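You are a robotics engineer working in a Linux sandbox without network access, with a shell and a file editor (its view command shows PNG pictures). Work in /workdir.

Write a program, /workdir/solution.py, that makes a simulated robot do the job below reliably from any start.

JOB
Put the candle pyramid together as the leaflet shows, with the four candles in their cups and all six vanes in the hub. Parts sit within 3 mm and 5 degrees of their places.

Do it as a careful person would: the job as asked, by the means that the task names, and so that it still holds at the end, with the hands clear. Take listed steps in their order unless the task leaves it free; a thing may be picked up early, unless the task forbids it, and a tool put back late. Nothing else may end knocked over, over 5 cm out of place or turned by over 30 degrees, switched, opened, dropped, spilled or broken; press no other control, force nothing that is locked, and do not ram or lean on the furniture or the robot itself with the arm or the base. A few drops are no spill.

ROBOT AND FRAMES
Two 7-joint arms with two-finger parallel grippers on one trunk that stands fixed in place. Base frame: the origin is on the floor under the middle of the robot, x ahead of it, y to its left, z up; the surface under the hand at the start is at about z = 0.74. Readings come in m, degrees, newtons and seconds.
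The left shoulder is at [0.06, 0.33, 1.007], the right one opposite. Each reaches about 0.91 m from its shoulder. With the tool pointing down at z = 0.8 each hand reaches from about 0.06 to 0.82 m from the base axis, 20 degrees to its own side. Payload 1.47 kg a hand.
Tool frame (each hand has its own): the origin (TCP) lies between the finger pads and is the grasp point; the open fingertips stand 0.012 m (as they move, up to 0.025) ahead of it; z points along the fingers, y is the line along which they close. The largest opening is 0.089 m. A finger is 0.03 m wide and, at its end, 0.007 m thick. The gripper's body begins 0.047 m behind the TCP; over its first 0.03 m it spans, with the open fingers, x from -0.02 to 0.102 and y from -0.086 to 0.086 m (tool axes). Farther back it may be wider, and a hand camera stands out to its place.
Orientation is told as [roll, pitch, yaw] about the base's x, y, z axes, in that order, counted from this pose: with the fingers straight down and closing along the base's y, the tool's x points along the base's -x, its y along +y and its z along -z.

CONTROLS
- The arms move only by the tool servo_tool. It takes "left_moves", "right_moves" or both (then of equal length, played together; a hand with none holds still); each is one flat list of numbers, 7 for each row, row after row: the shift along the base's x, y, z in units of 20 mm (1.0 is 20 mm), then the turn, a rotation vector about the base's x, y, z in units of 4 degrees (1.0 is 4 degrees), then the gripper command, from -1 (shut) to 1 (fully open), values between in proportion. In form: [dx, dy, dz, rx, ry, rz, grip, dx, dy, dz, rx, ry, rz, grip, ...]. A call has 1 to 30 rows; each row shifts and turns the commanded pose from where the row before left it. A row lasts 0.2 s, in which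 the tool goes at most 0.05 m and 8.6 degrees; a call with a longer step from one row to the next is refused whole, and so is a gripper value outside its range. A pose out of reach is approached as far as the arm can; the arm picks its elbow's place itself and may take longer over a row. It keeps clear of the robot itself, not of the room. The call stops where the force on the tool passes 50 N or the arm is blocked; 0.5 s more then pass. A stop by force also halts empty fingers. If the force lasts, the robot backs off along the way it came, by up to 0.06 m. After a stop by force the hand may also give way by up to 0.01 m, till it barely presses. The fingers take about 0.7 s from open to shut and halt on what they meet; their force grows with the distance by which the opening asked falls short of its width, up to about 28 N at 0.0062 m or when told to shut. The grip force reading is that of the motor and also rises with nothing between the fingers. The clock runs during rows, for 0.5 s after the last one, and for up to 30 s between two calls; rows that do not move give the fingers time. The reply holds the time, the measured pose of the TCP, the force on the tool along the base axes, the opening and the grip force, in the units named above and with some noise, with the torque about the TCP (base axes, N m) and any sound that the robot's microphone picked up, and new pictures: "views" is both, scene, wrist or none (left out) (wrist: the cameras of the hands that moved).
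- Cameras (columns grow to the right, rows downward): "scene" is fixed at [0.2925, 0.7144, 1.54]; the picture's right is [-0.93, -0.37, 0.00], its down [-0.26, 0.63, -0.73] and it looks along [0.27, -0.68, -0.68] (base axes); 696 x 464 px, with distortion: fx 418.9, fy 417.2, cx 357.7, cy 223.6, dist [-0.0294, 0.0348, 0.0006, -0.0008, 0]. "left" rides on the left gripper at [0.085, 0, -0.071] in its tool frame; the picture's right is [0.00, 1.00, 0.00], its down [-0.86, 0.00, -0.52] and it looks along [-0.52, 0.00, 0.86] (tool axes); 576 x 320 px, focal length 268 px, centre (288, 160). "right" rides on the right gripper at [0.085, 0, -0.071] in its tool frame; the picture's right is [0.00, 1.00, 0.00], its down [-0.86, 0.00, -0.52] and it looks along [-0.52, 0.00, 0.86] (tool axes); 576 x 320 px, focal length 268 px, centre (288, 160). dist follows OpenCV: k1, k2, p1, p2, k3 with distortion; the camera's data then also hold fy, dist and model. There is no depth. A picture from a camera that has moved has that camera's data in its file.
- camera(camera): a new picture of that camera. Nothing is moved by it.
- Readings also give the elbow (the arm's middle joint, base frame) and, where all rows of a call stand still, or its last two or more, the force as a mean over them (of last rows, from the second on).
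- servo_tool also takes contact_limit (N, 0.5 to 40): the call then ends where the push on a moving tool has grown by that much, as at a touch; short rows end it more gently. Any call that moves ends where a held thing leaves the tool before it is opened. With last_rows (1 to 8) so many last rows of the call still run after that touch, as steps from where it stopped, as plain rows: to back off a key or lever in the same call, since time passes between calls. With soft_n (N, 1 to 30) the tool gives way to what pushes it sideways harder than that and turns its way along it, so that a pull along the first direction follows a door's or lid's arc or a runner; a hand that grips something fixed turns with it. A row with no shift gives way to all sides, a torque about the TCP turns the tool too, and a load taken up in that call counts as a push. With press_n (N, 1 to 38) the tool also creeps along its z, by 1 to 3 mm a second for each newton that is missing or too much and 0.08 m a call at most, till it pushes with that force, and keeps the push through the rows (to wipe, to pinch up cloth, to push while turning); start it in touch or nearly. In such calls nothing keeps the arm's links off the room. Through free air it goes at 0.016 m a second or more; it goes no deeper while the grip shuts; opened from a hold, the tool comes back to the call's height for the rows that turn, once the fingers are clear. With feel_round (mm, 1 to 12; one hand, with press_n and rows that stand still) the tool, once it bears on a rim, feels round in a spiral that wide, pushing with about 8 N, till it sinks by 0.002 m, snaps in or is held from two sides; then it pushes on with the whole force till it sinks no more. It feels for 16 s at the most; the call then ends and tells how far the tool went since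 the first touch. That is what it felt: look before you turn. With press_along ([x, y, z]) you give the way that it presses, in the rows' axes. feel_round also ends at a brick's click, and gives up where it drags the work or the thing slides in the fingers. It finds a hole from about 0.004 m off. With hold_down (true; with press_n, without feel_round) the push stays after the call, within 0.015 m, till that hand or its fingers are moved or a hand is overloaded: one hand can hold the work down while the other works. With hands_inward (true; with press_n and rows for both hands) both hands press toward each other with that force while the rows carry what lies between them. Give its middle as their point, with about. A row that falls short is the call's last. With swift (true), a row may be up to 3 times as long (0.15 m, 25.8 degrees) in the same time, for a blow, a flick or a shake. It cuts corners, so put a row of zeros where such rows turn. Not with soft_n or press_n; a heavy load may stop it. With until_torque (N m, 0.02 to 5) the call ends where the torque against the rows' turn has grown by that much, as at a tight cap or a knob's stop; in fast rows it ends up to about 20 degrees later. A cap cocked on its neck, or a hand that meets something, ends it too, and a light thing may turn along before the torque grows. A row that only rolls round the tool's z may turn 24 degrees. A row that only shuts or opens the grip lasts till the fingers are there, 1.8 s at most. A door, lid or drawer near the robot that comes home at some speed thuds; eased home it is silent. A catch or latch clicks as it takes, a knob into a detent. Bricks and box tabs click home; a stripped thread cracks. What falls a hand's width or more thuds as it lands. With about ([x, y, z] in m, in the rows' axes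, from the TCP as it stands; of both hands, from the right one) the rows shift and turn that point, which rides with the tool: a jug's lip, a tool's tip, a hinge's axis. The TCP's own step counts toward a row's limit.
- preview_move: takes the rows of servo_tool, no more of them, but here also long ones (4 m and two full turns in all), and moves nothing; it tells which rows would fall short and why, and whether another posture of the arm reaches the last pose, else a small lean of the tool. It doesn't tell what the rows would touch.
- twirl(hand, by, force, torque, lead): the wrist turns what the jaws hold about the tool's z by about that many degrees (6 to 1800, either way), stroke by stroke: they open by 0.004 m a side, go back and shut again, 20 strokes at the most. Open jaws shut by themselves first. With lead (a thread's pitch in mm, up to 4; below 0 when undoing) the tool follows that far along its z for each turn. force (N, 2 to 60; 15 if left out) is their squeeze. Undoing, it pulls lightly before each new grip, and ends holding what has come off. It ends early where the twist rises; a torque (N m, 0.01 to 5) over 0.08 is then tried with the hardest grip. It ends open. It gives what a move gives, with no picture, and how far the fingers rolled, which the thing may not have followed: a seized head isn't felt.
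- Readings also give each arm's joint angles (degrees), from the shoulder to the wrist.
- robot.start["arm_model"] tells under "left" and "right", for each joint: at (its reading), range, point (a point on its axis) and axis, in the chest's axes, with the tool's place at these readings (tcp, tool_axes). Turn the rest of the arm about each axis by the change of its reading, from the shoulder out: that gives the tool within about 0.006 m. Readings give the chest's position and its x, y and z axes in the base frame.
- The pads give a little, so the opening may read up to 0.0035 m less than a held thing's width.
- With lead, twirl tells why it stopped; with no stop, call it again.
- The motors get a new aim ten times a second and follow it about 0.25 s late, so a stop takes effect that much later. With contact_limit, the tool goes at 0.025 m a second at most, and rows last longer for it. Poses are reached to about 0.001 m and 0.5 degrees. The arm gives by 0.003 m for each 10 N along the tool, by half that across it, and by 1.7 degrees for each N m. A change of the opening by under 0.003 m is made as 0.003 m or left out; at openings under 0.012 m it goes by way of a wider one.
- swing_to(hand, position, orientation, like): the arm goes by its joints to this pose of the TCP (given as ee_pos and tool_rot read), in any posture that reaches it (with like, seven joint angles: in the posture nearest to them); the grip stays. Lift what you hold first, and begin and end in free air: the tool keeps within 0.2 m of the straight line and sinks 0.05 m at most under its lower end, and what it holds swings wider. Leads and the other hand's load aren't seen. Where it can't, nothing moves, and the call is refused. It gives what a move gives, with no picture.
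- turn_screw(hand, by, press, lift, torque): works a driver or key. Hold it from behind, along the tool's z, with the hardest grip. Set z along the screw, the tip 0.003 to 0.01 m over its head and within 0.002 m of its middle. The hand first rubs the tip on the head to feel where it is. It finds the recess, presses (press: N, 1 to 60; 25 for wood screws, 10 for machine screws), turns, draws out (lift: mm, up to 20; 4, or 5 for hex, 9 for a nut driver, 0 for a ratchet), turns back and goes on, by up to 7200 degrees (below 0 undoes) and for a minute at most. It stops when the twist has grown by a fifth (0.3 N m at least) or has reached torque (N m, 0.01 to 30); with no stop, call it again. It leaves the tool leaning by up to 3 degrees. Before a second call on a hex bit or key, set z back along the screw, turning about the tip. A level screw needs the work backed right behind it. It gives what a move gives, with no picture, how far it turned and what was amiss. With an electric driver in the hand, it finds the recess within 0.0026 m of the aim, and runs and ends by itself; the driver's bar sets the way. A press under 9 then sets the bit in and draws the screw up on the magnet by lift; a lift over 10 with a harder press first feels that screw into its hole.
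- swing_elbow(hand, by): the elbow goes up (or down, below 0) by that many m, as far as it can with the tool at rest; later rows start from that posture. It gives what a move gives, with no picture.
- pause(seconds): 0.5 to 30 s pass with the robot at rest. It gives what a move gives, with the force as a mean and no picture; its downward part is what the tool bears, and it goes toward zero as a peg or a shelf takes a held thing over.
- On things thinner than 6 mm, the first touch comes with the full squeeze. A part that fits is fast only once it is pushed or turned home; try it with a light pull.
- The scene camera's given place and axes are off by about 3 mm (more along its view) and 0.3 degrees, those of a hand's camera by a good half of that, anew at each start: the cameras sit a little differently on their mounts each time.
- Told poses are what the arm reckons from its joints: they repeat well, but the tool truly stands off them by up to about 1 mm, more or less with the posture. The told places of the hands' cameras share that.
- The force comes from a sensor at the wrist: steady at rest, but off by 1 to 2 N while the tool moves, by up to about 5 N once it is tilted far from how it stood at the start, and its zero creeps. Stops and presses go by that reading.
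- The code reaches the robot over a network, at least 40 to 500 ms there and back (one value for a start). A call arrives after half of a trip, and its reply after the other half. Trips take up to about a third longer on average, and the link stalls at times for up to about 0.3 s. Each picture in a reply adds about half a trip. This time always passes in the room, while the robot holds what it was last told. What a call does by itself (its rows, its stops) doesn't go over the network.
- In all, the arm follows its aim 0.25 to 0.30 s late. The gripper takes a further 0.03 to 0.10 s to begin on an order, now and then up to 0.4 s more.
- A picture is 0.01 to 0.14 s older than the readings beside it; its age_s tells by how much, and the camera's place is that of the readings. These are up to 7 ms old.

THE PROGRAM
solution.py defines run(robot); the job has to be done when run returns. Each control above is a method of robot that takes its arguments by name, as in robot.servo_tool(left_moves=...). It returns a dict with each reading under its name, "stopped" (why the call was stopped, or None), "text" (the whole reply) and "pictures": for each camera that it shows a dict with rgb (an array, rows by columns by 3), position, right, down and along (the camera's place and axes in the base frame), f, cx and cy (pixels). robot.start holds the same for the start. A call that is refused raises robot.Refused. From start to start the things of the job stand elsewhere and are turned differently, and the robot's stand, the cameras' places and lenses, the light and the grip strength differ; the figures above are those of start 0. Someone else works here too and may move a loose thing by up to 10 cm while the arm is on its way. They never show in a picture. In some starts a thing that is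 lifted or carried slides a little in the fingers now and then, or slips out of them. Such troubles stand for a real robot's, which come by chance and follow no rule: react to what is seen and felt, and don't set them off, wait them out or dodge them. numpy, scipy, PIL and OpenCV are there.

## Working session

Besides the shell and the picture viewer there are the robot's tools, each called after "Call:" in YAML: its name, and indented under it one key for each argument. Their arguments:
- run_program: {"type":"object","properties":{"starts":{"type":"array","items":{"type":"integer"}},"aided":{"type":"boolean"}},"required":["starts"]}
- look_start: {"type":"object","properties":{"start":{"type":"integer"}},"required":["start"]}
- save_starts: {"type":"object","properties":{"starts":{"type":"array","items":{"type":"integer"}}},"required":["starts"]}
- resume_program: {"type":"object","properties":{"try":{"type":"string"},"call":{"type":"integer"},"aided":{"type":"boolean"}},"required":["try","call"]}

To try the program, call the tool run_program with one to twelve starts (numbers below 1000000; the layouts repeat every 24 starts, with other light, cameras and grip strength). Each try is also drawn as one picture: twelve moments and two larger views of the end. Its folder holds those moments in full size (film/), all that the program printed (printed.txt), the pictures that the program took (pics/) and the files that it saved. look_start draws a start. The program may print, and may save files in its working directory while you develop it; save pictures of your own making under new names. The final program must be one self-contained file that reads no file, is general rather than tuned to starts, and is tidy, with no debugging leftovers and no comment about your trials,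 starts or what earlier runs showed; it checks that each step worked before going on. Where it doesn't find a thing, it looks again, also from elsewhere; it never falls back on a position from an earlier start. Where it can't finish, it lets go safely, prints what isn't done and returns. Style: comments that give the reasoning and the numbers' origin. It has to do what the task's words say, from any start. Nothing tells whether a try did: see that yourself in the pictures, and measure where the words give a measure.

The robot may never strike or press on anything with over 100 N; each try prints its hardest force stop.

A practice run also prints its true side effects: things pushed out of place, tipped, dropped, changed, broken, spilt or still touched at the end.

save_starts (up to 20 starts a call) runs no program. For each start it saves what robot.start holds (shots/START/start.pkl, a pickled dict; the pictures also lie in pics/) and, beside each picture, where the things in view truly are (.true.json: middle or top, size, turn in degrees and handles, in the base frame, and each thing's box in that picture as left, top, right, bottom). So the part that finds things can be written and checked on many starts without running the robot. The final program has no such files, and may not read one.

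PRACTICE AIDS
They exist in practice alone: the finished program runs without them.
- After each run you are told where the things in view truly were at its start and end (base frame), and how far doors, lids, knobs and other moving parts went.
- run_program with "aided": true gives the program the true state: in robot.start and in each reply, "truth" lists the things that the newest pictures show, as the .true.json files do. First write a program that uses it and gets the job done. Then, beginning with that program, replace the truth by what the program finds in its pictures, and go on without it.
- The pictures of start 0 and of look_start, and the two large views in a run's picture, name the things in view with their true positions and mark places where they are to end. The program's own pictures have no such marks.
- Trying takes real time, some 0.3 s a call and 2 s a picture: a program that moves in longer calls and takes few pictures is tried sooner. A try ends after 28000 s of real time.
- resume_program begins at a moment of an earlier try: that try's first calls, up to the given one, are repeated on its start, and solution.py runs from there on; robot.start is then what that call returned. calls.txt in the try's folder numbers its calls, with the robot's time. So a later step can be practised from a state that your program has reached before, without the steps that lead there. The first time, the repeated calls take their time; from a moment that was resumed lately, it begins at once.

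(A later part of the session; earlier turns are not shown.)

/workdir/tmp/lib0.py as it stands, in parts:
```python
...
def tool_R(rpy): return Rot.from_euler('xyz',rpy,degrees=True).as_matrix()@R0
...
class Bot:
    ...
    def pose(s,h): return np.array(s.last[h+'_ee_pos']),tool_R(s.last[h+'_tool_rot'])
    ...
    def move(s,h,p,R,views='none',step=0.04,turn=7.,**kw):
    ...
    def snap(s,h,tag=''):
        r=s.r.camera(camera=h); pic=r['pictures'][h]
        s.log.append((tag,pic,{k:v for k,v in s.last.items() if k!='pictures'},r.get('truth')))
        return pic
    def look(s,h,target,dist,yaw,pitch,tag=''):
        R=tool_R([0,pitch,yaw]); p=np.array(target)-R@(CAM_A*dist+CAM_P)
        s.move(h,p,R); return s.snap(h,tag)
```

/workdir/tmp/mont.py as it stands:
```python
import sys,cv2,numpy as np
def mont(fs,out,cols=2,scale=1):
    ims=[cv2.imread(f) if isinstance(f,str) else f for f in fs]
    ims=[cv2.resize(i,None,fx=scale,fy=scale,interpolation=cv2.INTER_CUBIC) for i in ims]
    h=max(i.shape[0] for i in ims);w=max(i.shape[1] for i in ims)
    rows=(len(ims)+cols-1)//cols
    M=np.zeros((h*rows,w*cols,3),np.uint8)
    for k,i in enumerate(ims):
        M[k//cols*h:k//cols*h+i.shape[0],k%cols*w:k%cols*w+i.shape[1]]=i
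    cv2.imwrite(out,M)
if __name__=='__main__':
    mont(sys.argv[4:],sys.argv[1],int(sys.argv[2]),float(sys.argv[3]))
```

View /workdir/tmp/m1.png

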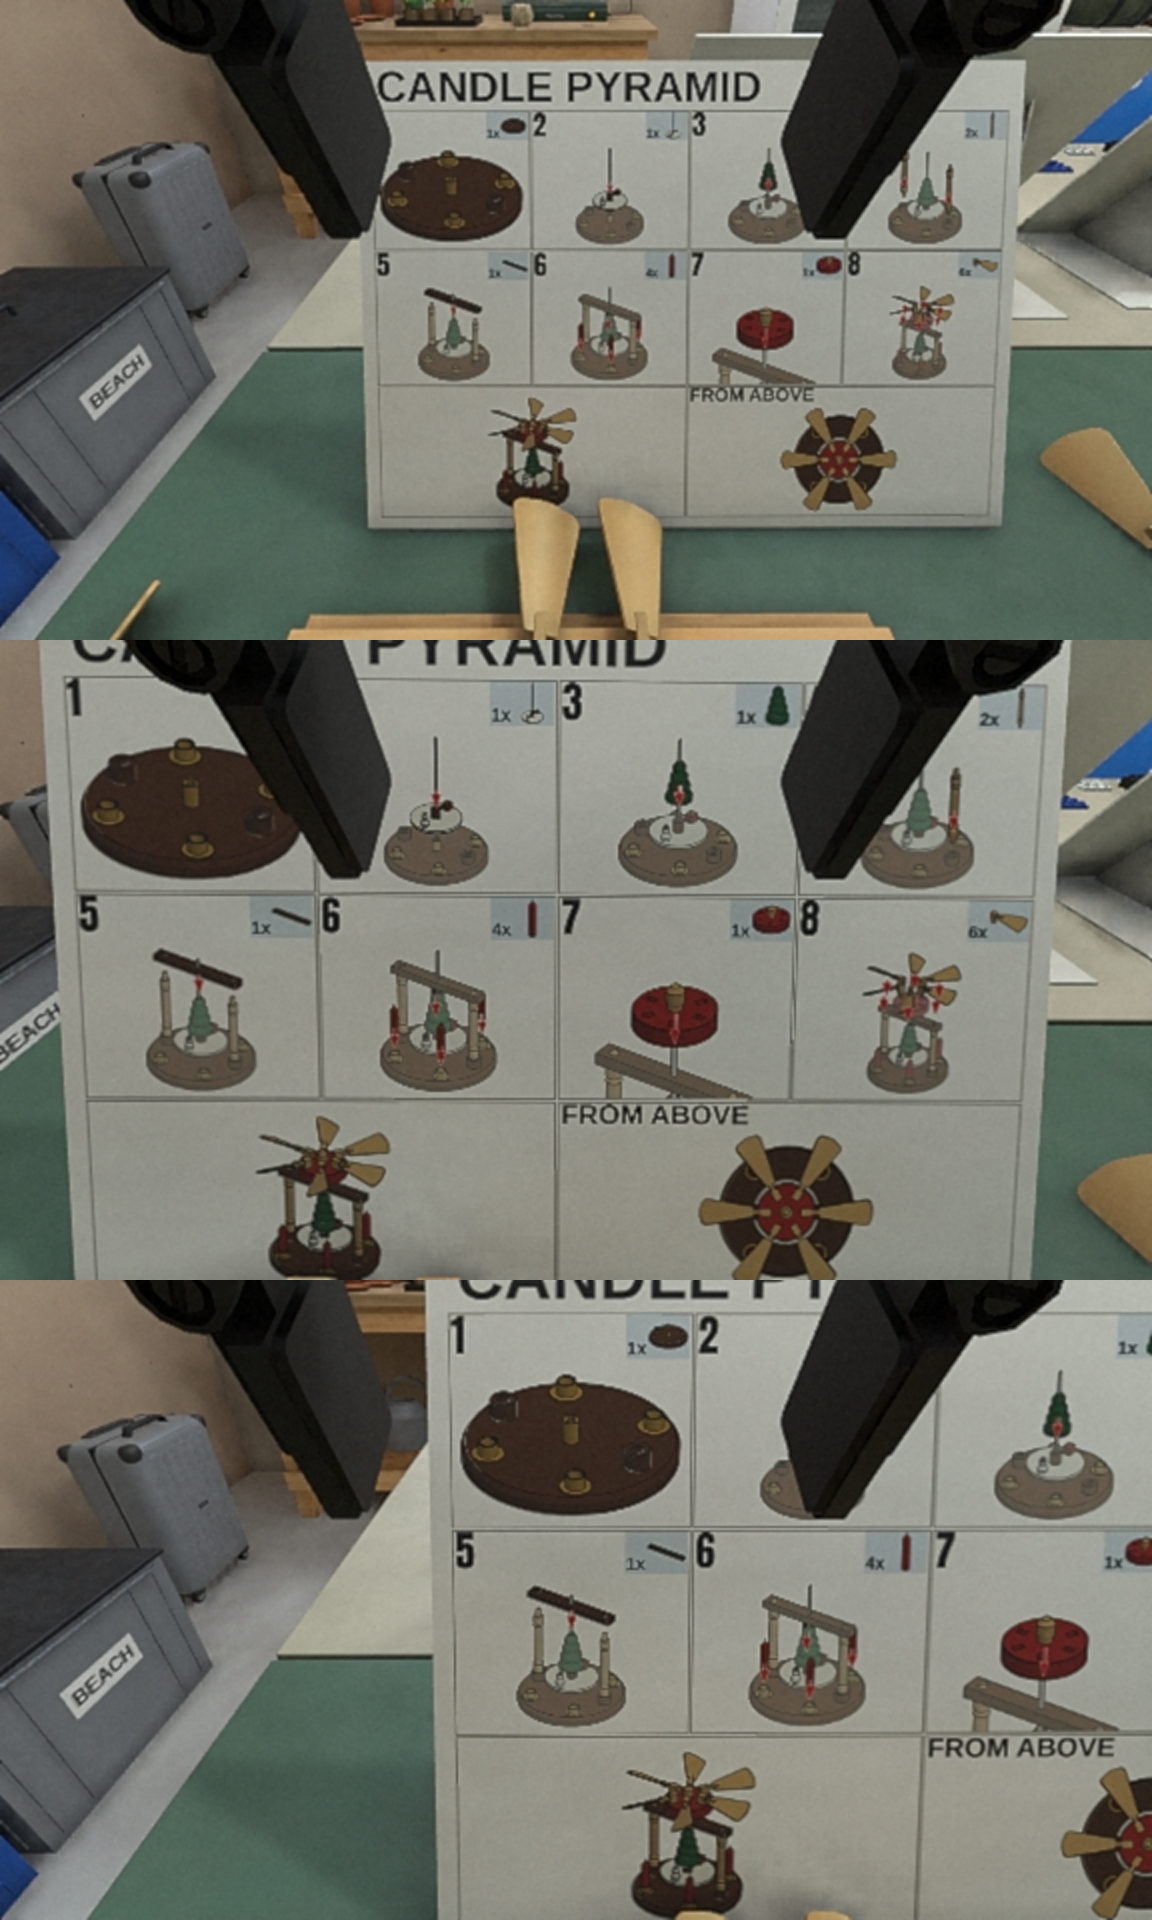

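View /workdir/tmp/m2.png

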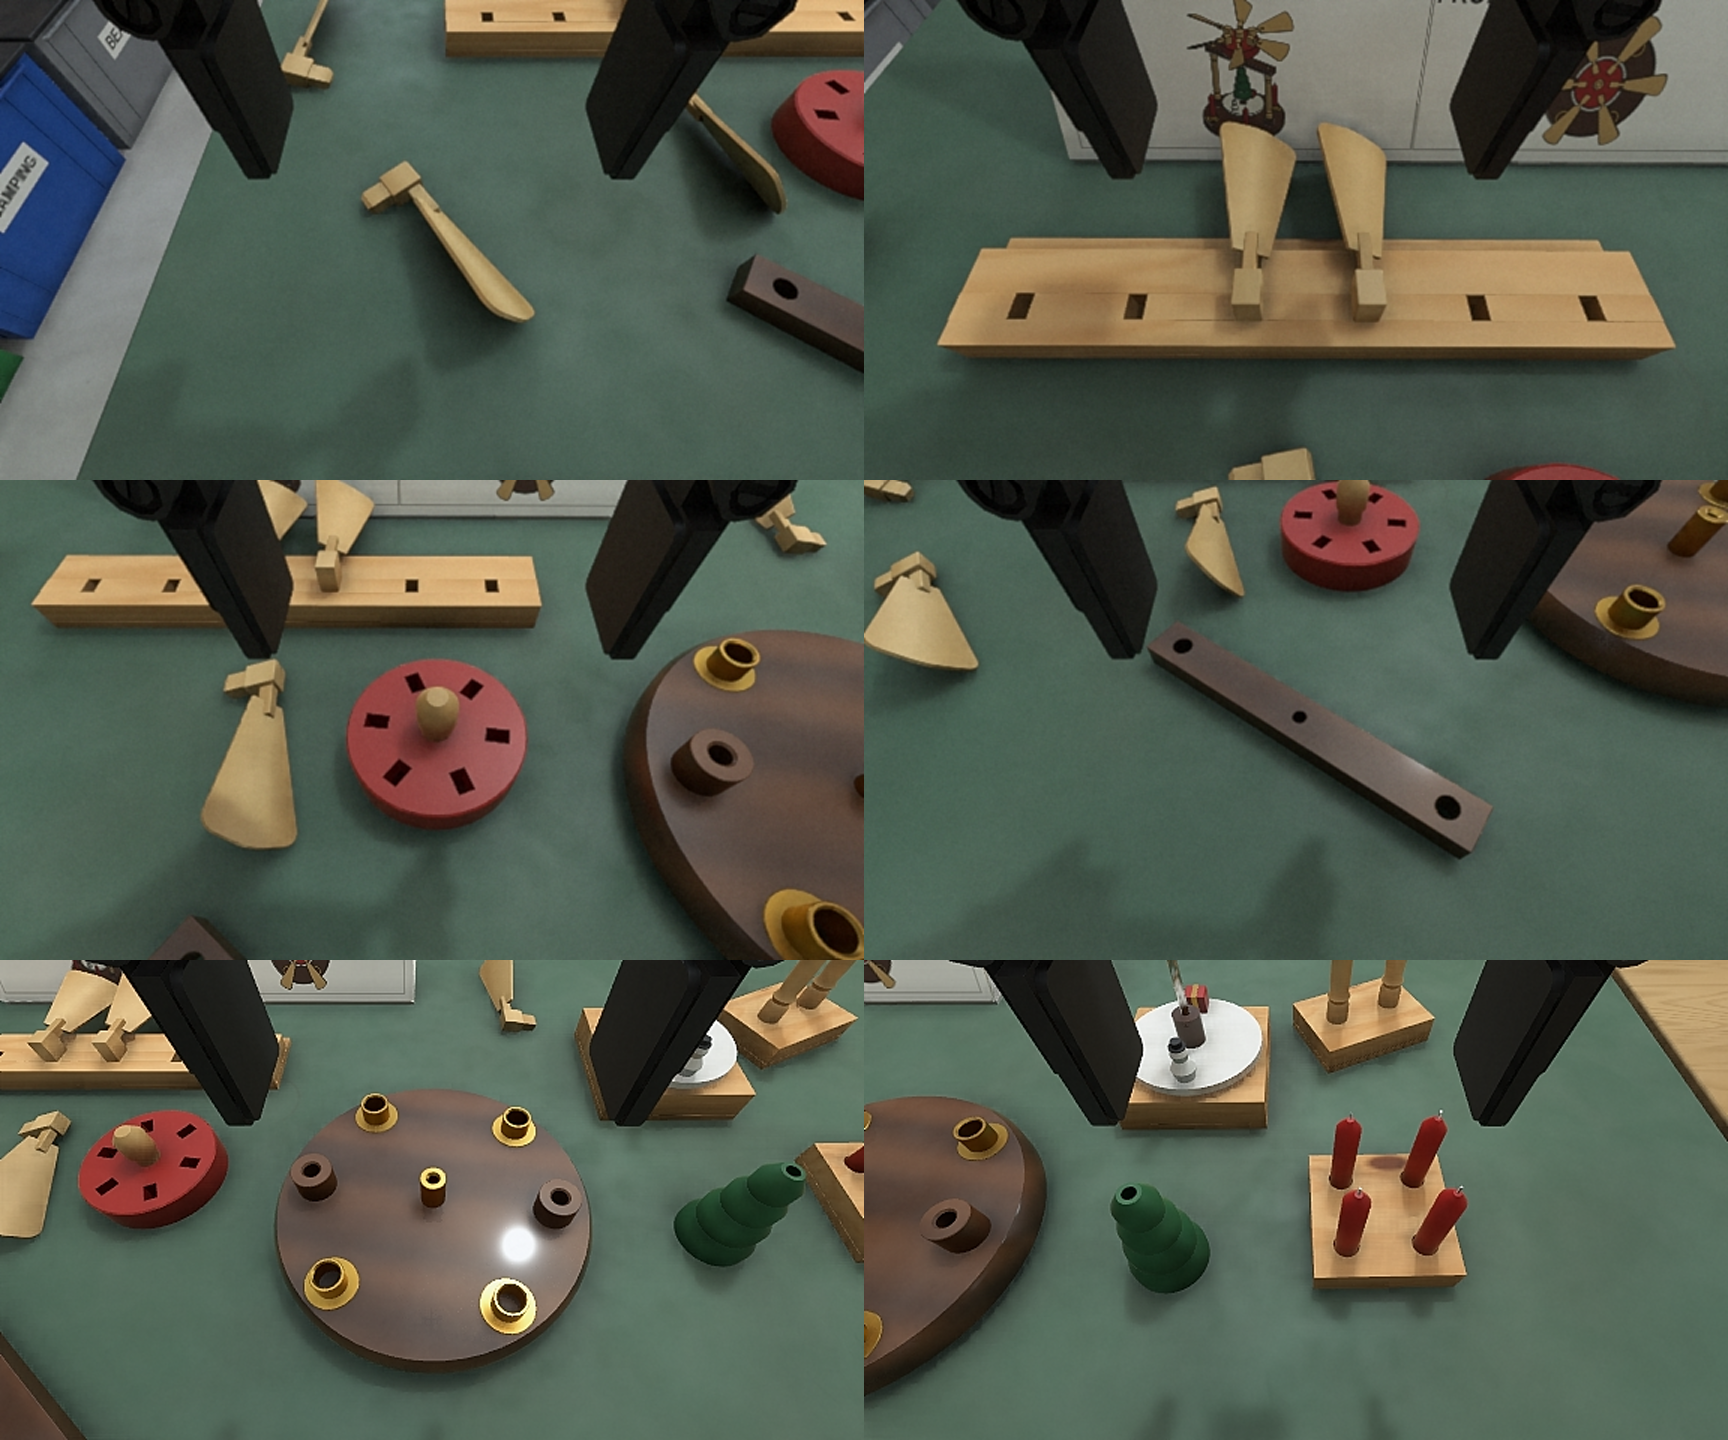

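```bash
cd /workdir; cat > tmp/kin.py <<'E'
def fk(m,q):
    R=np.eye(3);t=np.zeros(3);pts=[];axs=[]
    for p,a,d in zip(m['point'],m['axis'],np.array(q)-np.array(m['at'])):
        p=np.array(p);a=np.array(a);a=a/np.linalg.norm(a)
        pts.append(R@p+t);axs.append(R@a)
        Q=Rot.from_rotvec(a*np.radians(d)).as_matrix()
        t=t+R@(p-Q@p);R=R@Q
    return R@np.array(m['tcp'])+t,R@np.array(m['tool_axes']).T,np.array(pts),np.array(axs)
def swivel(m,q):
    _,_,P,A=fk(m,q)
    S,E,W=P[0],P[3],P[5];n=(W-S)/np.linalg.norm(W-S)
    up=np.array([0,0,1.])-n[2]*n;up/=np.linalg.norm(up);side=np.cross(up,n)
    return np.degrees(np.arctan2((E-S)@side,(E-S)@up))
E
cat tmp/lib0.py tmp/kin.py > solution.py; cat >> solution.py <<'E'
def run(robot):
    b=Bot(robot); M=robot.start['arm_model']
    def go(h,p,rpy):
        b.move(h,p,tool_R(rpy)); print('    swivel %.0f'%swivel(M[h],b.last[h+'_joint angles']),'elbow',b.last[h+'_elbow'])
    for h in M:
        p,R,P,A=fk(M[h],np.zeros(7)); print(h,np.round(p,4),np.round(R,3),np.round(P,4),np.round(A,3))
    go('right',[0.35,-0.5,1.1],[0,0,0])
    go('left',[0.45,0.2,1.1],[0,0,-60])
    go('left',[0.45,0.2,1.1],[0,0,-180])
    for p in [[0.6,0.2,1.1],[0.6,-0.05,1.05],[0.35,0.0,1.05],[0.35,0.5,1.0],[0.65,0.55,1.0],[0.45,0.3,1.1]]:
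        go('left',p,[0,0,180])
    for k in range(3):
        r=robot.servo_tool(left_moves=[0,0,0,0,0,0,1]*2); print(r['left_ee_pos'],r['left_tool_rot'],r['left_joint angles'])
    for k in range(3):
        r=robot.servo_tool(left_moves=[0.02,0,0,0,0,0,1]+[0,0,0,0,0,0,1]); print(r['left_ee_pos'],r['left_tool_rot'])
    print(robot.preview_move(left_moves=[10,0,0,0,0,0,1,10,0,0,0,0,0,1]))
    r=robot.swing_to(hand='left',position=[0.45,0.3,1.1],orientation=[0,0,180],like=[0,-10,0,100,0,80,0]); b.last=r
    print(r['text'])
    for p,rpy in [([0.7,0.2,1.1],[0,30,180]),([0.6,0.0,1.1],[0,30,120]),([0.5,0.1,1.1],[0,0,90]),([0.5,0.3,1.1],[0,0,45]),([0.5,0.3,1.1],[0,0,150]),([0.5,0.3,1.1],[0,0,-90]),([0.5,0.3,1.1],[0,0,-30]),([0.5,0.3,1.1],[0,0,-90])]:
        go('left',p,rpy)
    # left camera looks at the right gripper
    b.look('left',[0.45,-0.15,1.12],0.3,-90,-55,'pre')
    for yaw,g in [(0,1),(60,1),(90,1),(90,-0.4),(180,-0.4),(180,-1)]:
        b.grip['right']=g
        go('right',[0.45,-0.15,1.05],[0,0,yaw])
        b.last=robot.servo_tool(right_moves=[0,0,0,0,0,0,g]*5); print(b.last['right_gripper_width'])
        b.snap('left','grip')
    b.snap('right','shut')
    pickle.dump(b.log,open('log.pkl','wb'))
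E
```

```text
(no output)
```

Call:
run_program:
  starts: [1]

```text
start 1: the program ran to its end; ended at 67 s after 46 calls; force stops 0; side effects: none; picture: runs/005_start1/film.png
truly, at the start (base frame, m): pyramid base middle [0.547, -0.118, 0.764], turned -88.0 degrees; turntable middle [0.82, -0.184, 0.848], turned 140.0 degrees; wooden fir tree middle [0.315, -0.231, 0.777], turned -101.0 degrees; pillar middle [0.731, -0.456, 0.825], turned -87.0 degrees; pillar middle [0.733, -0.506, 0.825], turned -87.0 degrees; bridge bar middle [0.354, 0.234, 0.747], turned -50.0 degrees; candle middle [0.497, -0.4, 0.781], turned -97.0 degrees; candle middle [0.542, -0.405, 0.781], turned -97.0 degrees; candle middle [0.491, -0.446, 0.781], turned -97.0 degrees; candle middle [0.537, -0.451, 0.781], turned -97.0 degrees; vane hub middle [0.587, 0.126, 0.765], turned -96.0 degrees; vane middle [0.723, 0.325, 0.763], turned 0.0 degrees; vane middle [0.518, 0.234, 0.753], turned -6.0 degrees; vane middle [0.723, 0.221, 0.763], turned 0.0 degrees; vane middle [0.415, 0.059, 0.754], turned -158.0 degrees; vane middle [0.723, 0.117, 0.763], turned 0.0 degrees
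truly, at the end (base frame, m): pyramid base middle [0.547, -0.118, 0.764], turned -88.0 degrees; turntable middle [0.82, -0.184, 0.848], turned 140.0 degrees; wooden fir tree middle [0.315, -0.231, 0.777], turned -101.0 degrees; pillar middle [0.731, -0.456, 0.825], turned -87.0 degrees; pillar middle [0.733, -0.506, 0.825], turned -87.0 degrees; bridge bar middle [0.354, 0.234, 0.747], turned -50.0 degrees; candle middle [0.497, -0.4, 0.781], turned -97.0 degrees; candle middle [0.542, -0.405, 0.781], turned -97.0 degrees; candle middle [0.491, -0.446, 0.781], turned -97.0 degrees; candle middle [0.537, -0.451, 0.781], turned -97.0 degrees; vane hub middle [0.587, 0.126, 0.765], turned -96.0 degrees; vane middle [0.723, 0.325, 0.763], turned 0.0 degrees; vane middle [0.518, 0.234, 0.753], turned -6.0 degrees; vane middle [0.723, 0.221, 0.763], turned 0.0 degrees; vane middle [0.415, 0.059, 0.754], turned -158.0 degrees; vane middle [0.723, 0.117, 0.763], turned 0.0 degrees
888
right_finger_force: 0.0
right_joint angles: [67.3, -68.3, -45.0, 115.3, -46.9, 115.8, -157.9]
right_elbow: [-0.0051, -0.583, 1.1501]
chest position: [-0.0, 0.0, 1.007]
chest axes: [[1.0, 0.0, 0.0], [0.0, 1.0, 0.0], [0.0, 0.0, 1.0]]
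left [0.7 0.2 1.1] err [-0.4 -0.4  1.6] [-0.   0.3  0.2] [6.7, 12.9, 7.6, 90.0, -11.4, 48.7, 19.3]
    swivel 2 elbow [0.175, 0.31, 1.2811]
left [0.6 0.  1.1] err [ 0.4 -0.  -0.3] [-0.1 -0.2 -0.4] [6.3, 11.8, 23.0, 92.0, 14.1, 52.0, -38.9]
    swivel 5 elbow [0.164, 0.2979, 1.2838]
left [0.5 0.1 1.1] err [-0.9  0.4 -0.6] [-0.1 -0.   0.2] [5.6, 4.1, 23.1, 90.8, -1.5, 85.4, -61.0]
    swivel 2 elbow [0.1269, 0.3032, 1.2961]
left [0.5 0.3 1.1] err [ 0.7 -0.4  0.5] [-0.5 -0.1  0.1] [-5.1, -7.0, 8.1, 102.7, 1.5, 84.2, -132.2]
    swivel -1 elbow [0.076, 0.3241, 1.3038]
left [0.5 0.3 1.1] err [ 0.8 -0.2  0. ] [0.1 0.4 0.1] [-9.4, -6.7, 12.3, 102.3, 1.3, 84.7, -27.2]
    swivel -2 elbow [0.0779, 0.3221, 1.3041]
left [0.5 0.3 1.1] err [ 0.6 -0.5  0.5] [ 0.5 -0.1 -0.3] [-14.4, -7.3, 17.1, 102.7, 1.7, 84.2, 92.1]
    swivel -3 elbow [0.076, 0.3178, 1.3039]
left [0.5 0.3 1.1] err [-0.8  0.5 -0.4] [-0.2 -0.4  0.2] [-17.6, -8.1, 19.4, 103.6, 2.9, 83.6, 151.6]
    swivel -4 elbow [0.073, 0.3159, 1.3041]
left [0.5 0.3 1.1] err [ 0.4 -0.5 -1.1] [ 0.2  0.3 -0.3] [-13.4, -6.9, 16.1, 102.5, 1.7, 84.5, 92.2]
    swivel -3 elbow [0.0779, 0.319, 1.3039]
left [0.45   0.0424 1.1693] err [0.1 0.9 0.1] [ 0.1 -0.1  0.6] [-8.0, -16.4, 19.4, 116.2, 61.7, 75.5, 87.0]
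right [ 0.45 -0.15  1.05] err [-0.1  0.2  0.6] [-0.1  0.1 -0.1] [108.3, -33.2, -65.4, 111.7, -30.0, 84.6, -129.6]
    swivel -40 elbow [0.15, -0.45, 1.2639]
0.0888
right [ 0.45 -0.15  1.05] err [0.3 0.2 0.3] [0.3 0.1 0.2] [123.4, -55.2, -63.7, 109.5, -47.9, 98.5, -175.6]
    swivel -68 elbow [0.2239, -0.494, 1.193]
0.0888
right [ 0.45 -0.15  1.05] err [-0.4 -0.3 -1.8] [-0.2  0.3 -9.2] [168.0, -102.9, -26.8, 104.5, -88.9, 154.1, -175.3]
    swivel -147 elbow [0.355, -0.368, 0.9868]
0.0888
right [ 0.45 -0.15  1.05] err [-0.5 -0.5 -3.2] [-0.3  0.3 -9.2] [167.9, -103.0, -27.0, 104.7, -88.9, 154.0, -175.2]
    swivel -147 elbow [0.3541, -0.369, 0.9872]
0.0268
right [ 0.45 -0.15  1.05] err [-0.5 -0.5 -3.2] [ -0.5   0.  -99.2] [167.9, -103.0, -27.0, 104.7, -88.9, 154.0, -175.2]
    swivel -147 elbow [0.3541, -0.369, 0.9872]
0.0268
right [ 0.45 -0.15  1.05] err [-0.5 -0.5 -3.2] [ -0.5   0.  -99.2] [167.9, -103.0, -27.0, 104.7, -88.9, 154.0, -175.2]
    swivel -147 elbow [0.3541, -0.369, 0.9872]
0.0
```

```bash
cd /workdir; head -c 4200 runs/005_start1/printed.txt | cut -c1-420; python3 - <<'E'
import pickle,cv2,sys
sys.path.insert(0,'tmp')
from mont import mont
L=pickle.load(open('runs/005_start1/log.pkl','rb'))
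mont([cv2.rotate(l[1]['rgb'][:,:,::-1].copy(),cv2.ROTATE_180) for l in L[1:5]+L[-2:]],'tmp/m1.png',2,1.2)
E
```

```text
left [-0.0409  0.33    0.8823] [[-1.  0. -0.]
 [-0. -1. -0.]
 [-0. -0.  1.]] [[ 0.06    0.33    0.    ]
 [ 0.06    0.33    0.    ]
 [ 0.06    0.33    0.293 ]
 [ 0.1125  0.33    0.293 ]
 [ 0.035   0.33    0.6355]
 [ 0.035   0.33    0.6355]
 [-0.0409  0.33    0.7325]] [[ 0.  0. -1.]
 [-0.  1.  0.]
 [ 0. -0. -1.]
 [-0.  1. -0.]
 [ 0. -0. -1.]
 [-0.  1.  0.]
 [ 0.  0. -1.]]
right [-0.0409 -0.3299  0.8823] [[-1. -0. -0.]
 [ 0. -1.  0.]
 [-0.  0.  1.]] [[ 0.06   -0.33    0.    ]
 [ 0.06   -0.33    0.    ]
 [ 0.06   -0.33    0.293 ]
 [ 0.1125 -0.33    0.293 ]
 [ 0.035  -0.3299  0.6355]
 [ 0.035  -0.3299  0.6355]
 [-0.0409 -0.3299  0.7325]] [[ 0.  0.  1.]
 [-0.  1.  0.]
 [ 0.  0.  1.]
 [ 0.  1. -0.]
 [ 0.  0.  1.]
 [ 0.  1. -0.]
 [-0.  0.  1.]]
right [ 0.35 -0.5   1.1 ] err [ 0.9  0.8 -0.1] [0. 0. 0.] [67.4, -68.2, -45.0, 115.3, -46.9, 115.8, -157.9]
    swivel -89 elbow [-0.0051, -0.583, 1.1501]
left [0.45 0.2  1.1 ] err [-0.7  0.2  0.2] [-0.2 -0.1 -0. ] [124.3, -63.1, -54.4, 103.5, -52.3, 113.3, -175.3]
    swivel 85 elbow [0.2351, 0.51, 1.1669]
left [0.45 0.2  1.1 ] err [-1.4  0.2  0.2] [1.000e-01 2.000e-01 1.011e+02] [162.8, -94.8, -24.0, 98.6, -82.0, 155.8, -175.3]
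    swivel 147 elbow [0.3492, 0.397, 1.03]
left [0.6 0.2 1.1] err [-1.503e+02  6.000e-01 -1.000e-01] [ -0.    0.2 101.1] [163.6, -95.2, -23.2, 98.6, -83.0, 156.6, -175.4]
    swivel 148 elbow [0.35, 0.3939, 1.0281]
left [ 0.6  -0.05  1.05] err [-150.3  249.8   49.9] [1.000e-01 1.000e-01 1.011e+02] [163.7, -95.2, -23.3, 98.5, -83.0, 156.6, -175.4]
    swivel 148 elbow [0.3501, 0.3929, 1.029]
left [0.35 0.   1.05] err [ 99.7 199.8  49.8] [1.000e-01 1.000e-01 1.011e+02] [163.7, -95.2, -23.3, 98.5, -83.0, 156.6, -175.4]
    swivel 148 elbow [0.3501, 0.3929, 1.029]
left [0.35 0.5  1.  ] err [  99.7 -300.2   99.8] [1.000e-01 1.000e-01 1.011e+02] [163.7, -95.2, -23.3, 98.5, -83.0, 156.6, -175.4]
    swivel 148 elbow [0.3501, 0.3929, 1.029]
left [0.65 0.55 1.  ] err [-200.3 -350.2   99.8] [1.000e-01 1.000e-01 1.011e+02] [163.7, -95.2, -23.3, 98.5, -83.0, 156.6, -175.4]
    swivel 148 elbow [0.3501, 0.3929, 1.029]
left [0.45 0.3  1.1 ] err [  -0.3 -100.2   -0.2] [1.000e-01 1.000e-01 1.011e+02] [163.7, -95.2, -23.3, 98.5, -83.0, 156.6, -175.4]
    swivel 148 elbow [0.3501, 0.3929, 1.029]
[0.4497, 0.1998, 1.0998] [-0.1, 0.0, -78.9] [163.7, -95.2, -23.3, 98.5, -83.0, 156.6, -175.4]
[0.4497, 0.1998, 1.0998] [-0.1, 0.0, -78.9] [163.7, -95.2, -23.3, 98.5, -83.0, 156.6, -175.4]
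[0.4497, 0.1998, 1.0998] [-0.1, 0.0, -78.9] [163.7, -95.2, -23.3, 98.5, -83.0, 156.6, -175.4]
[0.4497, 0.1998, 1.0998] [-0.1, 0.0, -78.9]
[0.4497, 0.1998, 1.0998] [-0.1, 0.0, -78.9]
[0.4497, 0.1998, 1.0998] [-0.1, 0.0, -78.9]
{'stopped': None, 'text': 'left hand would fall short: row 1, 2 (row 1: joint 7 at its end (1 is at the shoulder); short by 0.2 m and 0.0 degrees; no clear posture reaches the last pose from here)', 'left hand would fall short': 'row 1, 2 (row 1: joint 7 at its end (1 is at the shoulder); short by 0.2 m and 0.0 degrees; no clear posture reaches the last pose from here)', 'pictures': {}}
time: 23.4
left_ee_pos: [0.4499, 0.3, 1.0993]
left_tool_rot: [0.1, -0.1, 180.0]
left_wrist_force: [0.0, 0.2, -0.2]
left_wrist_torque: [-0.04, -0.01, 0.0]
left_gripper_width: 0.0888
left_finger_force: 0.1
left_joint angles: [1.7, -16.6, 2.2, 112.2, 0.7, 84.4, 3.7]
left_elbow: [0.0268, 0.3291, 1.3031]
right_ee_pos: [0.3509, -0.4992, 1.0999]
right_tool_rot: [0.0, 0.0, 0.0]
right_wrist_force: [0.3, 0.2, -0.2]
right_wrist_torque: [-0.03, 0.04, 0.0]
right_gripper_width: 0.0888
right_finger_force: 0.0
right_joint angles: [67.3, -68.3, -45.0, 115.3, -46.9, 115.8, -157.9]
right_elbow: [-0.0051, -0.583, 1.1501]
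chest position: [-0.0, 0.0, 1.007]
chest axes: [[1.0, 0.0, 0.0], [0.0, 1.0, 0.0], [0.0, 0.0, 1.0]]
left [0.7 0.2 1.1] err [-0.4 -0.4  1.6] [-0.   0.3  0.2] [6.7, 12.9, 7.6, 90.0, -11.4, 48.7, 19.3]
    swivel 2 elbow [0.175, 0.31, 1.2811]
left [0.6 0.  1.1] err [ 0.4 -0.  -0.3] [-0.1 -0.2 -0.4] [6.3, 11.8, 23.0, 92.0, 14.1, 52.0, -38.9]
    swivel 5 elbow [0.164, 0.2979, 1.2838]
left [0.5 0.1 1.1] err [-0.9  0.4 -0.6] [-0.1 -0.   0.2] [5.6, 4.1, 23.1, 90.8, -1.5, 85.4, -61.0]
    swivel 2 elbow [0.1269, 0.
```

View /workdir/tmp/m1.png

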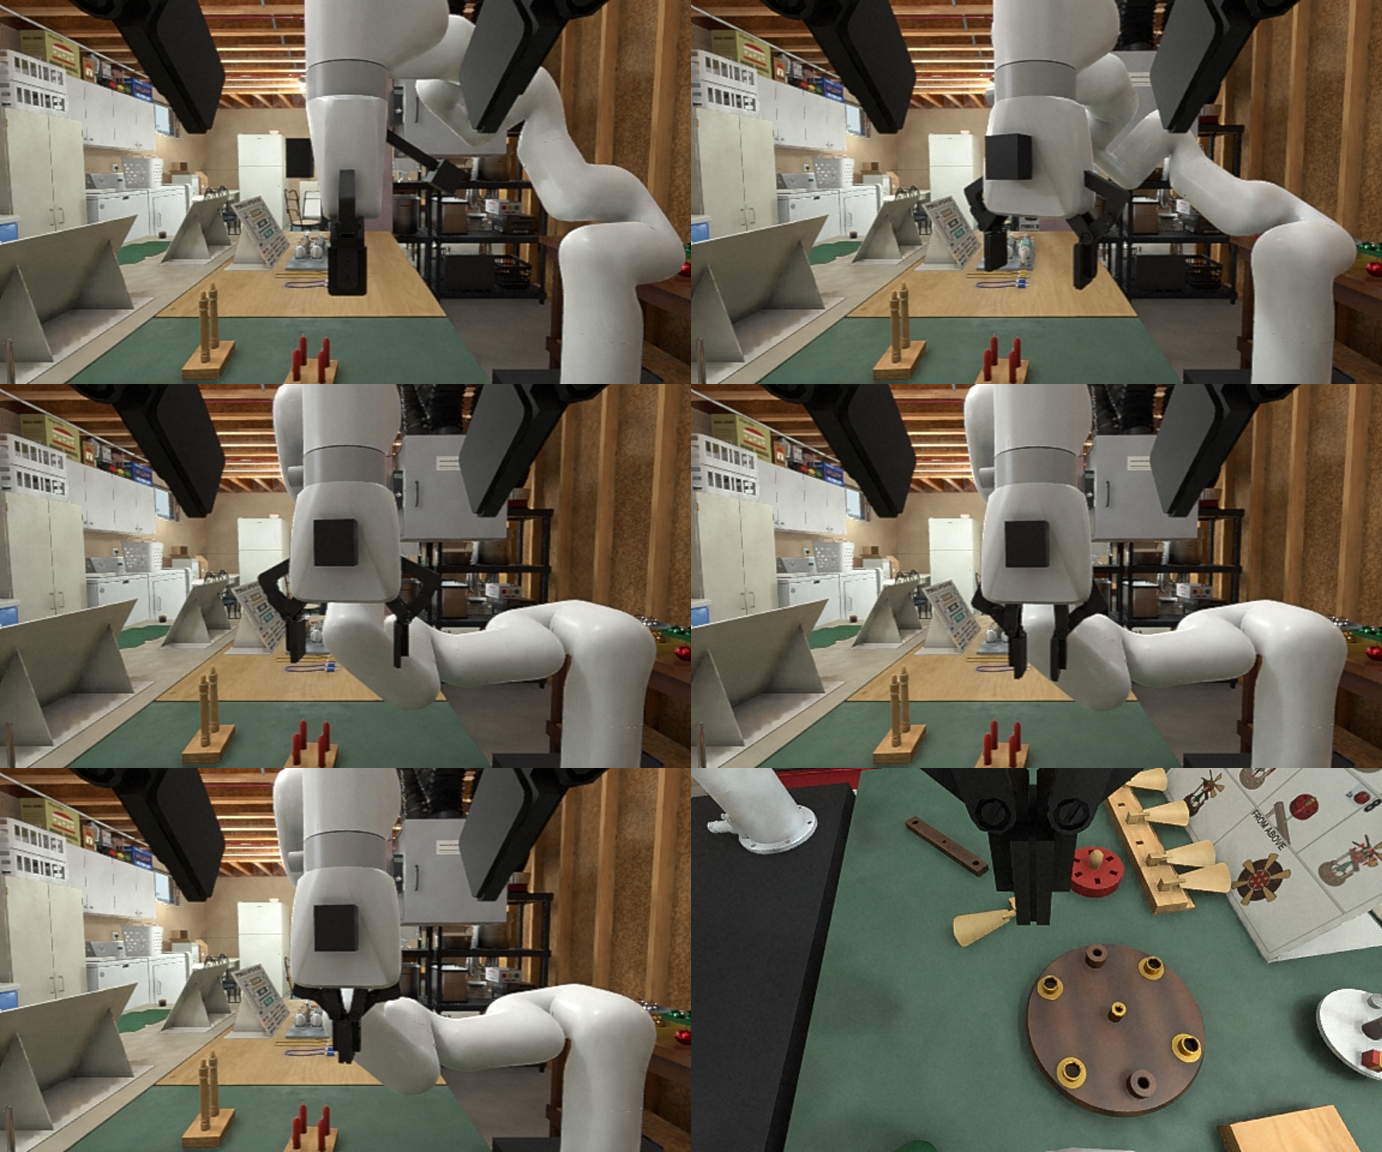

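```bash
cd /workdir; cat > tmp/util.py <<'E'
import numpy as np,cv2,pickle,sys
sys.path.insert(0,'/workdir/tmp')
from lib0 import *
from mont import mont
def proj(pic,P):
    d=np.atleast_2d(P)-pic['position'];z=d@pic['along']
    return np.stack([pic['cx']+pic['f']*(d@pic['right'])/z,pic['cy']+pic['f']*(d@pic['down'])/z],1)
def rect(pic,o,u,v,ur,vr,s=4,step=10):
    """picture resampled on the plane o+a*u+b*v (mm), with a grid"""
    a,b=np.meshgrid(np.arange(ur[0],ur[1],1/s),np.arange(vr[1],vr[0],-1/s))
    P=np.array(o)+a.reshape(-1,1)*np.array(u)/1000+b.reshape(-1,1)*np.array(v)/1000
    uv=proj(pic,P).astype(np.float32).reshape(*a.shape,2)-0.5
    im=cv2.remap(pic['rgb'][:,:,::-1].copy(),uv[...,0],uv[...,1],cv2.INTER_CUBIC)
    g=im.copy()
    for x in range(int(np.ceil(ur[0]/step))*step,int(ur[1]),step):
        X=int((x-ur[0])*s);cv2.line(g,(X,0),(X,g.shape[0]),(255,255,0),1);cv2.putText(im,str(x),(X+1,10),0,0.33,(0,255,255),1);cv2.putText(g,str(x),(X+1,10),0,0.33,(0,255,255),1)
    for y in range(int(np.ceil(vr[0]/step))*step,int(vr[1]),step):
        Y=int((vr[1]-y)*s);cv2.line(g,(0,Y),(g.shape[1],Y),(255,255,0),1);cv2.putText(im,str(y),(0,Y-1),0,0.33,(0,255,255),1);cv2.putText(g,str(y),(0,Y-1),0,0.33,(0,255,255),1)
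    return cv2.addWeighted(im,0.7,g,0.3,0)
E
python3 - <<'E'
import sys;sys.path.insert(0,'tmp')
from util import *
L=pickle.load(open('runs/005_start1/log.pkl','rb'))
ims=[]
for k,ax in [(1,0),(3,1),(4,1)]:
    st=L[k][2];p=np.array(st['right_ee_pos']);R=tool_R(st['right_tool_rot'])
    ims.append(rect(L[k][1],p,R[:,ax],-R[:,2],(-100,120),(-30,250),2.4,20))
mont(ims,'tmp/m1.png',3,1)
E
```

```text
(no output)
```

View /workdir/tmp/m1.png

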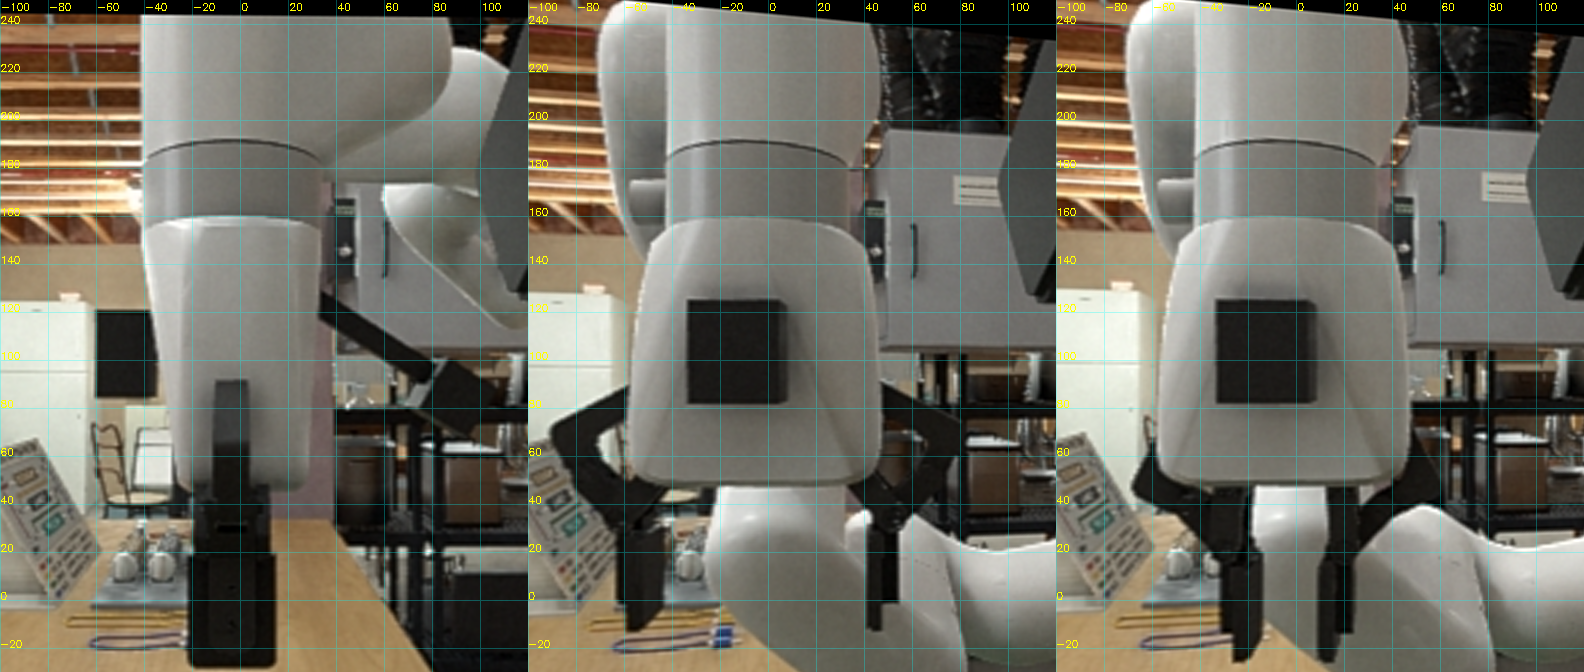

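```bash
cd /workdir; cat >> tmp/lib0.py <<'E'
    def natural(s,h,p,rpy=(0,0,180)):
        q,Q=s.pose(h)
        if q[2]<1.12: s.move(h,[q[0],q[1],1.12],Q)
        s.last=s.r.swing_to(hand=h,position=list(p),orientation=list(rpy),like=[0,-10,0,100,0,80,0])
        print('swing',s.last[h+'_joint angles'])
    def setgrip(s,h,w):
        s.grip[h]=g=float(np.clip(w/0.0888*2-1,-1,1))
        s.last=s.r.servo_tool(**{h+'_moves':[0,0,0,0,0,0,g]*6})
        print('grip',w,s.last[h+'_gripper_width'],s.last[h+'_finger_force'],s.last[h+'_wrist_force'])
    def weigh(s,h):
        s.last=s.r.pause(seconds=1.0); print('force',s.last[h+'_wrist_force'],s.last[h+'_wrist_torque'],s.last[h+'_gripper_width'])
E
cat tmp/lib0.py tmp/kin.py > solution.py; cat >> solution.py <<'E'
def run(robot):
    b=Bot(robot); A=np.array
    b.natural('left',[0.35,0.45,1.12]); b.natural('right',[0.40,-0.35,1.12])
    def show(h,name,xy,zt,yaw,zs,w=0.04,lift=0.1,under=False):
        o='left' if h=='right' else 'right'; sg=1 if o=='left' else -1
        R=tool_R([0,0,yaw]); p=A([xy[0],xy[1],zt])
        b.move(h,[p[0],p[1],max(zt+0.1,0.98)],R); b.setgrip(h,w); b.move(h,p+[0,0,0.04],R); b.move(h,p,R,step=0.01); b.weigh(h); b.snap(h,name+'_pre')
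        b.setgrip(h,0); b.move(h,p+[0,0,0.003],R,step=0.002); b.weigh(h); b.move(h,p+[0,0,0.04],R,step=0.005); b.weigh(h)
        b.move(h,p+[0,0,lift],R); b.snap(h,name+'_held')
        q=A([0.45,-0.06*sg,1.12]); Rs=tool_R([0,0,180])
        b.move(h,[p[0]-0.05,p[1],max(1.04,zt+lift)],R); b.move(h,q,Rs)
        for dz,pitch in zs:
            b.look(o,q+[0,0,dz],0.2,-90*sg,pitch,name)
        if under:
            b.move(h,q,Rot.from_euler('x',60*sg,degrees=True).as_matrix()@Rs); b.snap(o,name+'_under'); b.move(h,q,Rs)
        if name=='vane':
            for y in (240,270,120,90):
                b.move(h,q,tool_R([0,0,y])) if y!=120 else (b.move(h,q,Rs),b.move(h,q,tool_R([0,0,y])))
                b.snap(o,name+str(y))
            b.move(h,q,Rs)
        b.move(o,[0.42,0.3*sg,1.12],tool_R([0,0,-90*sg]))
        b.move(h,[p[0]-0.05,p[1],max(1.04,zt+lift)],R); b.move(h,p+[0,0,lift],R); b.move(h,p+[0,0,0.04],R); b.move(h,p,R,step=0.005,contact_limit=6); b.weigh(h)
        b.setgrip(h,w); b.move(h,[p[0],p[1],max(zt+0.08,1.0)],R)
    b.move('left',[0.42,0.3,1.12],tool_R([0,0,-90]))
    show('right','turntable',(0.677,-0.291),0.955,180,[(-0.06,-59),(-0.18,-59),(-0.18,-45)],lift=0.06)
    show('right','pillar',(0.725,-0.403),0.895,205,[(-0.08,-59)])
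    show('right','candle',(0.517,-0.399),0.815,135,[(-0.04,-59)],w=0.03)
    show('right','tree',(0.518,-0.291),0.82,180,[(-0.04,-59)],under=True)
    b.move('right',[0.42,-0.3,1.12],tool_R([0,0,90])); b.move('left',[0.5,0.2,1.1],tool_R([0,0,180]))
    show('left','hub',(0.567,0.102),0.795,180,[(-0.03,-59)],under=True)
    show('left','vane',(0.676,0.221),0.792,180,[(-0.03,-59)],w=0.03,under=True)
    pickle.dump(b.log,open('log.pkl','wb'))
E
```

```text
(no output)
```

Call:
run_program:
  starts: [0]
  aided: true

```text
start 0: the program ran to its end; ended at 333 s after 180 calls; force stops 0; side effects: none; picture: runs/006_start0/film.png
truly, at the start (base frame, m): pyramid base middle [0.532, -0.1, 0.764], turned -97.0 degrees; turntable middle [0.677, -0.291, 0.854], turned -89.0 degrees; wooden fir tree middle [0.518, -0.291, 0.777], turned 148.0 degrees; pillar middle [0.725, -0.403, 0.825], turned -65.0 degrees; pillar middle [0.746, -0.448, 0.825], turned -65.0 degrees; bridge bar middle [0.418, 0.136, 0.747], turned 54.0 degrees; candle middle [0.517, -0.399, 0.781], turned -89.0 degrees; candle middle [0.563, -0.398, 0.781], turned -89.0 degrees; candle middle [0.518, -0.445, 0.781], turned -89.0 degrees; candle middle [0.564, -0.444, 0.781], turned -89.0 degrees; vane hub middle [0.567, 0.102, 0.765], turned -98.0 degrees; vane middle [0.676, 0.446, 0.753], turned -10.0 degrees; vane middle [0.561, 0.2, 0.753], turned -171.0 degrees; vane middle [0.723, 0.221, 0.763], turned 0.0 degrees; vane middle [0.723, 0.169, 0.763], turned 0.0 degrees; vane middle [0.488, 0.361, 0.753], turned -148.0 degrees
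truly, at the end (base frame, m): pyramid base middle [0.532, -0.1, 0.764], turned -97.0 degrees; turntable middle [0.677, -0.291, 0.854], turned -89.0 degrees; wooden fir tree middle [0.519, -0.292, 0.777], turned 160.0 degrees; bridge bar middle [0.418, 0.136, 0.747], turned 54.0 degrees; vane hub middle [0.567, 0.102, 0.765], turned -99.0 degrees; vane middle [0.676, 0.446, 0.753], turned -10.0 degrees; vane middle [0.561, 0.2, 0.753], turned -171.0 degrees; vane middle [0.724, 0.221, 0.767], turned 0.0 degrees; vane middle [0.723, 0.169, 0.763], turned 0.0 degrees; vane middle [0.488, 0.361, 0.753], turned -148.0 degrees; vane middle [0.789, -0.176, 0.753], turned 4.0 degrees; slotted strip middle [0.688, 0.195, 0.75], turned -90.0 degrees; leaflet middle [0.874, 0.13, 0.873], turned -90.0 degrees; candle block middle [0.54, -0.421, 0.75], turned -89.0 degrees; turntable rest middle [0.677, -0.291, 0.754], turned -89.0 degrees
0.3] [0.01, -0.03, 0.01] 0.03
grip 0 0.012 27.2 [-0.2, -0.1, 0.3]
left [0.676 0.221 0.795] err [-0.1  0.3 -1.4] [ 0.2  0.2 -0.2] [-8.7, 44.4, 24.7, 86.1, -21.3, 54.3, 22.1]
force [-0.3, 0.1, -0.8] [0.01, -0.04, 0.01] 0.012
left [0.676 0.221 0.832] err [0.4 0.2 1.5] [0.2 0.  0.3] [-9.1, 41.0, 25.5, 84.9, -19.5, 58.6, 21.5]
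force [-0.1, 0.0, 0.1] [0.0, -0.02, 0.0] 0.012
left [0.676 0.221 0.892] err [-0.4 -0.2  0. ] [-0.3 -0.1 -0.3] [-9.5, 36.7, 26.7, 81.9, -16.9, 65.2, 19.4]
left [0.626 0.221 1.04 ] err [ 0.2  1.8 -1.8] [-0.   0.1  0.3] [-11.2, 22.2, 28.7, 79.0, -10.6, 81.5, 17.5]
left [0.45 0.06 1.12] err [-0.4 -1.2  2.4] [-0.  -0.1  0. ] [-2.0, 0.4, 37.0, 91.0, -0.3, 88.6, 35.0]
right [ 0.45   -0.0354  1.126 ] err [-0.3  0.3 -1. ] [-0.2 -0.1  0.2] [7.0, -14.3, 7.8, 123.3, 65.1, 68.9, 79.7]
left [0.45 0.06 1.12] err [-0.6 -0.5  0.2] [-0.4  0.1  0. ] [-6.7, -15.7, 15.7, 125.1, 68.0, 74.6, -14.4]
left [0.45 0.06 1.12] err [0.5 0.1 0.6] [ 0.4 -0.1 -0.1] [-3.7, 0.6, 38.7, 91.2, -0.7, 88.5, 35.0]
left [0.45 0.06 1.12] err [ 0.7  0.9 -1. ] [-0.2 -0.1  0.2] [-2.7, 0.1, 37.3, 91.9, 0.0, 87.9, 94.8]
left [0.45 0.06 1.12] err [-0.1 -0.7 -0.1] [-0.  -0.1 -0.1] [-2.1, 0.2, 37.0, 91.6, -0.2, 88.1, 124.8]
left [0.45 0.06 1.12] err [-0.9  0.8  0.9] [ 0.1 -0.1  0. ] [-1.0, 0.0, 35.7, 91.7, -0.2, 88.4, 34.8]
left [0.45 0.06 1.12] err [ 0.3 -0.3 -0.5] [ 0.1 -0.1  0.1] [-0.1, 0.3, 35.0, 91.6, -0.2, 88.1, -25.0]
left [0.45 0.06 1.12] err [-0.2  0.1  0.1] [ 0.  -0.1  0.1] [0.2, 0.2, 34.6, 91.6, -0.1, 88.2, -55.1]
left [0.45 0.06 1.12] err [-0.1  0.4 -0.2] [ 0.2  0.1 -0.2] [1.6, 0.5, 33.3, 91.3, -0.3, 88.5, 34.6]
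right [ 0.42 -0.3   1.12] err [ 0.2 -0.1  0.4] [0.3 0.  0.1] [-6.1, -21.9, 8.3, 113.1, 3.3, 88.6, 91.3]
left [0.626 0.221 1.04 ] err [ 0.2 -0.3 -0.9] [-0.3 -0.   0.3] [-6.7, 21.3, 22.7, 79.1, -7.9, 81.1, 16.1]
left [0.676 0.221 0.892] err [-0.2 -0.4  0.7] [ 0.   0.1 -0.1] [-4.2, 35.6, 19.4, 81.6, -12.4, 65.0, 17.1]
left [0.676 0.221 0.832] err [ 0.1 -0.2  0.3] [0.  0.1 0. ] [-5.2, 39.9, 20.2, 85.3, -15.2, 57.6, 18.8]
stopped stopped in row 9 (left hand): the force on the tool changed by as much as was asked; the commanded pose now lies on the row's line, as far along as the tool got
left [0.676 0.221 0.792] err [ 0.2  0.4 11. ] [0. 0. 0.] [-4.8, 42.2, 19.3, 86.4, -15.9, 54.0, 19.2]
force [-0.1, 0.0, 0.3] [0.0, -0.09, 0.01] 0.012
grip 0.03 0.03 0.1 [-0.2, 0.0, 0.3]
left [0.676 0.221 1.   ] err [-0.5 -0.4 -0.2] [ 0.   0.  -0.1] [-3.4, 33.0, 20.7, 68.1, -11.2, 80.8, 15.9]
```

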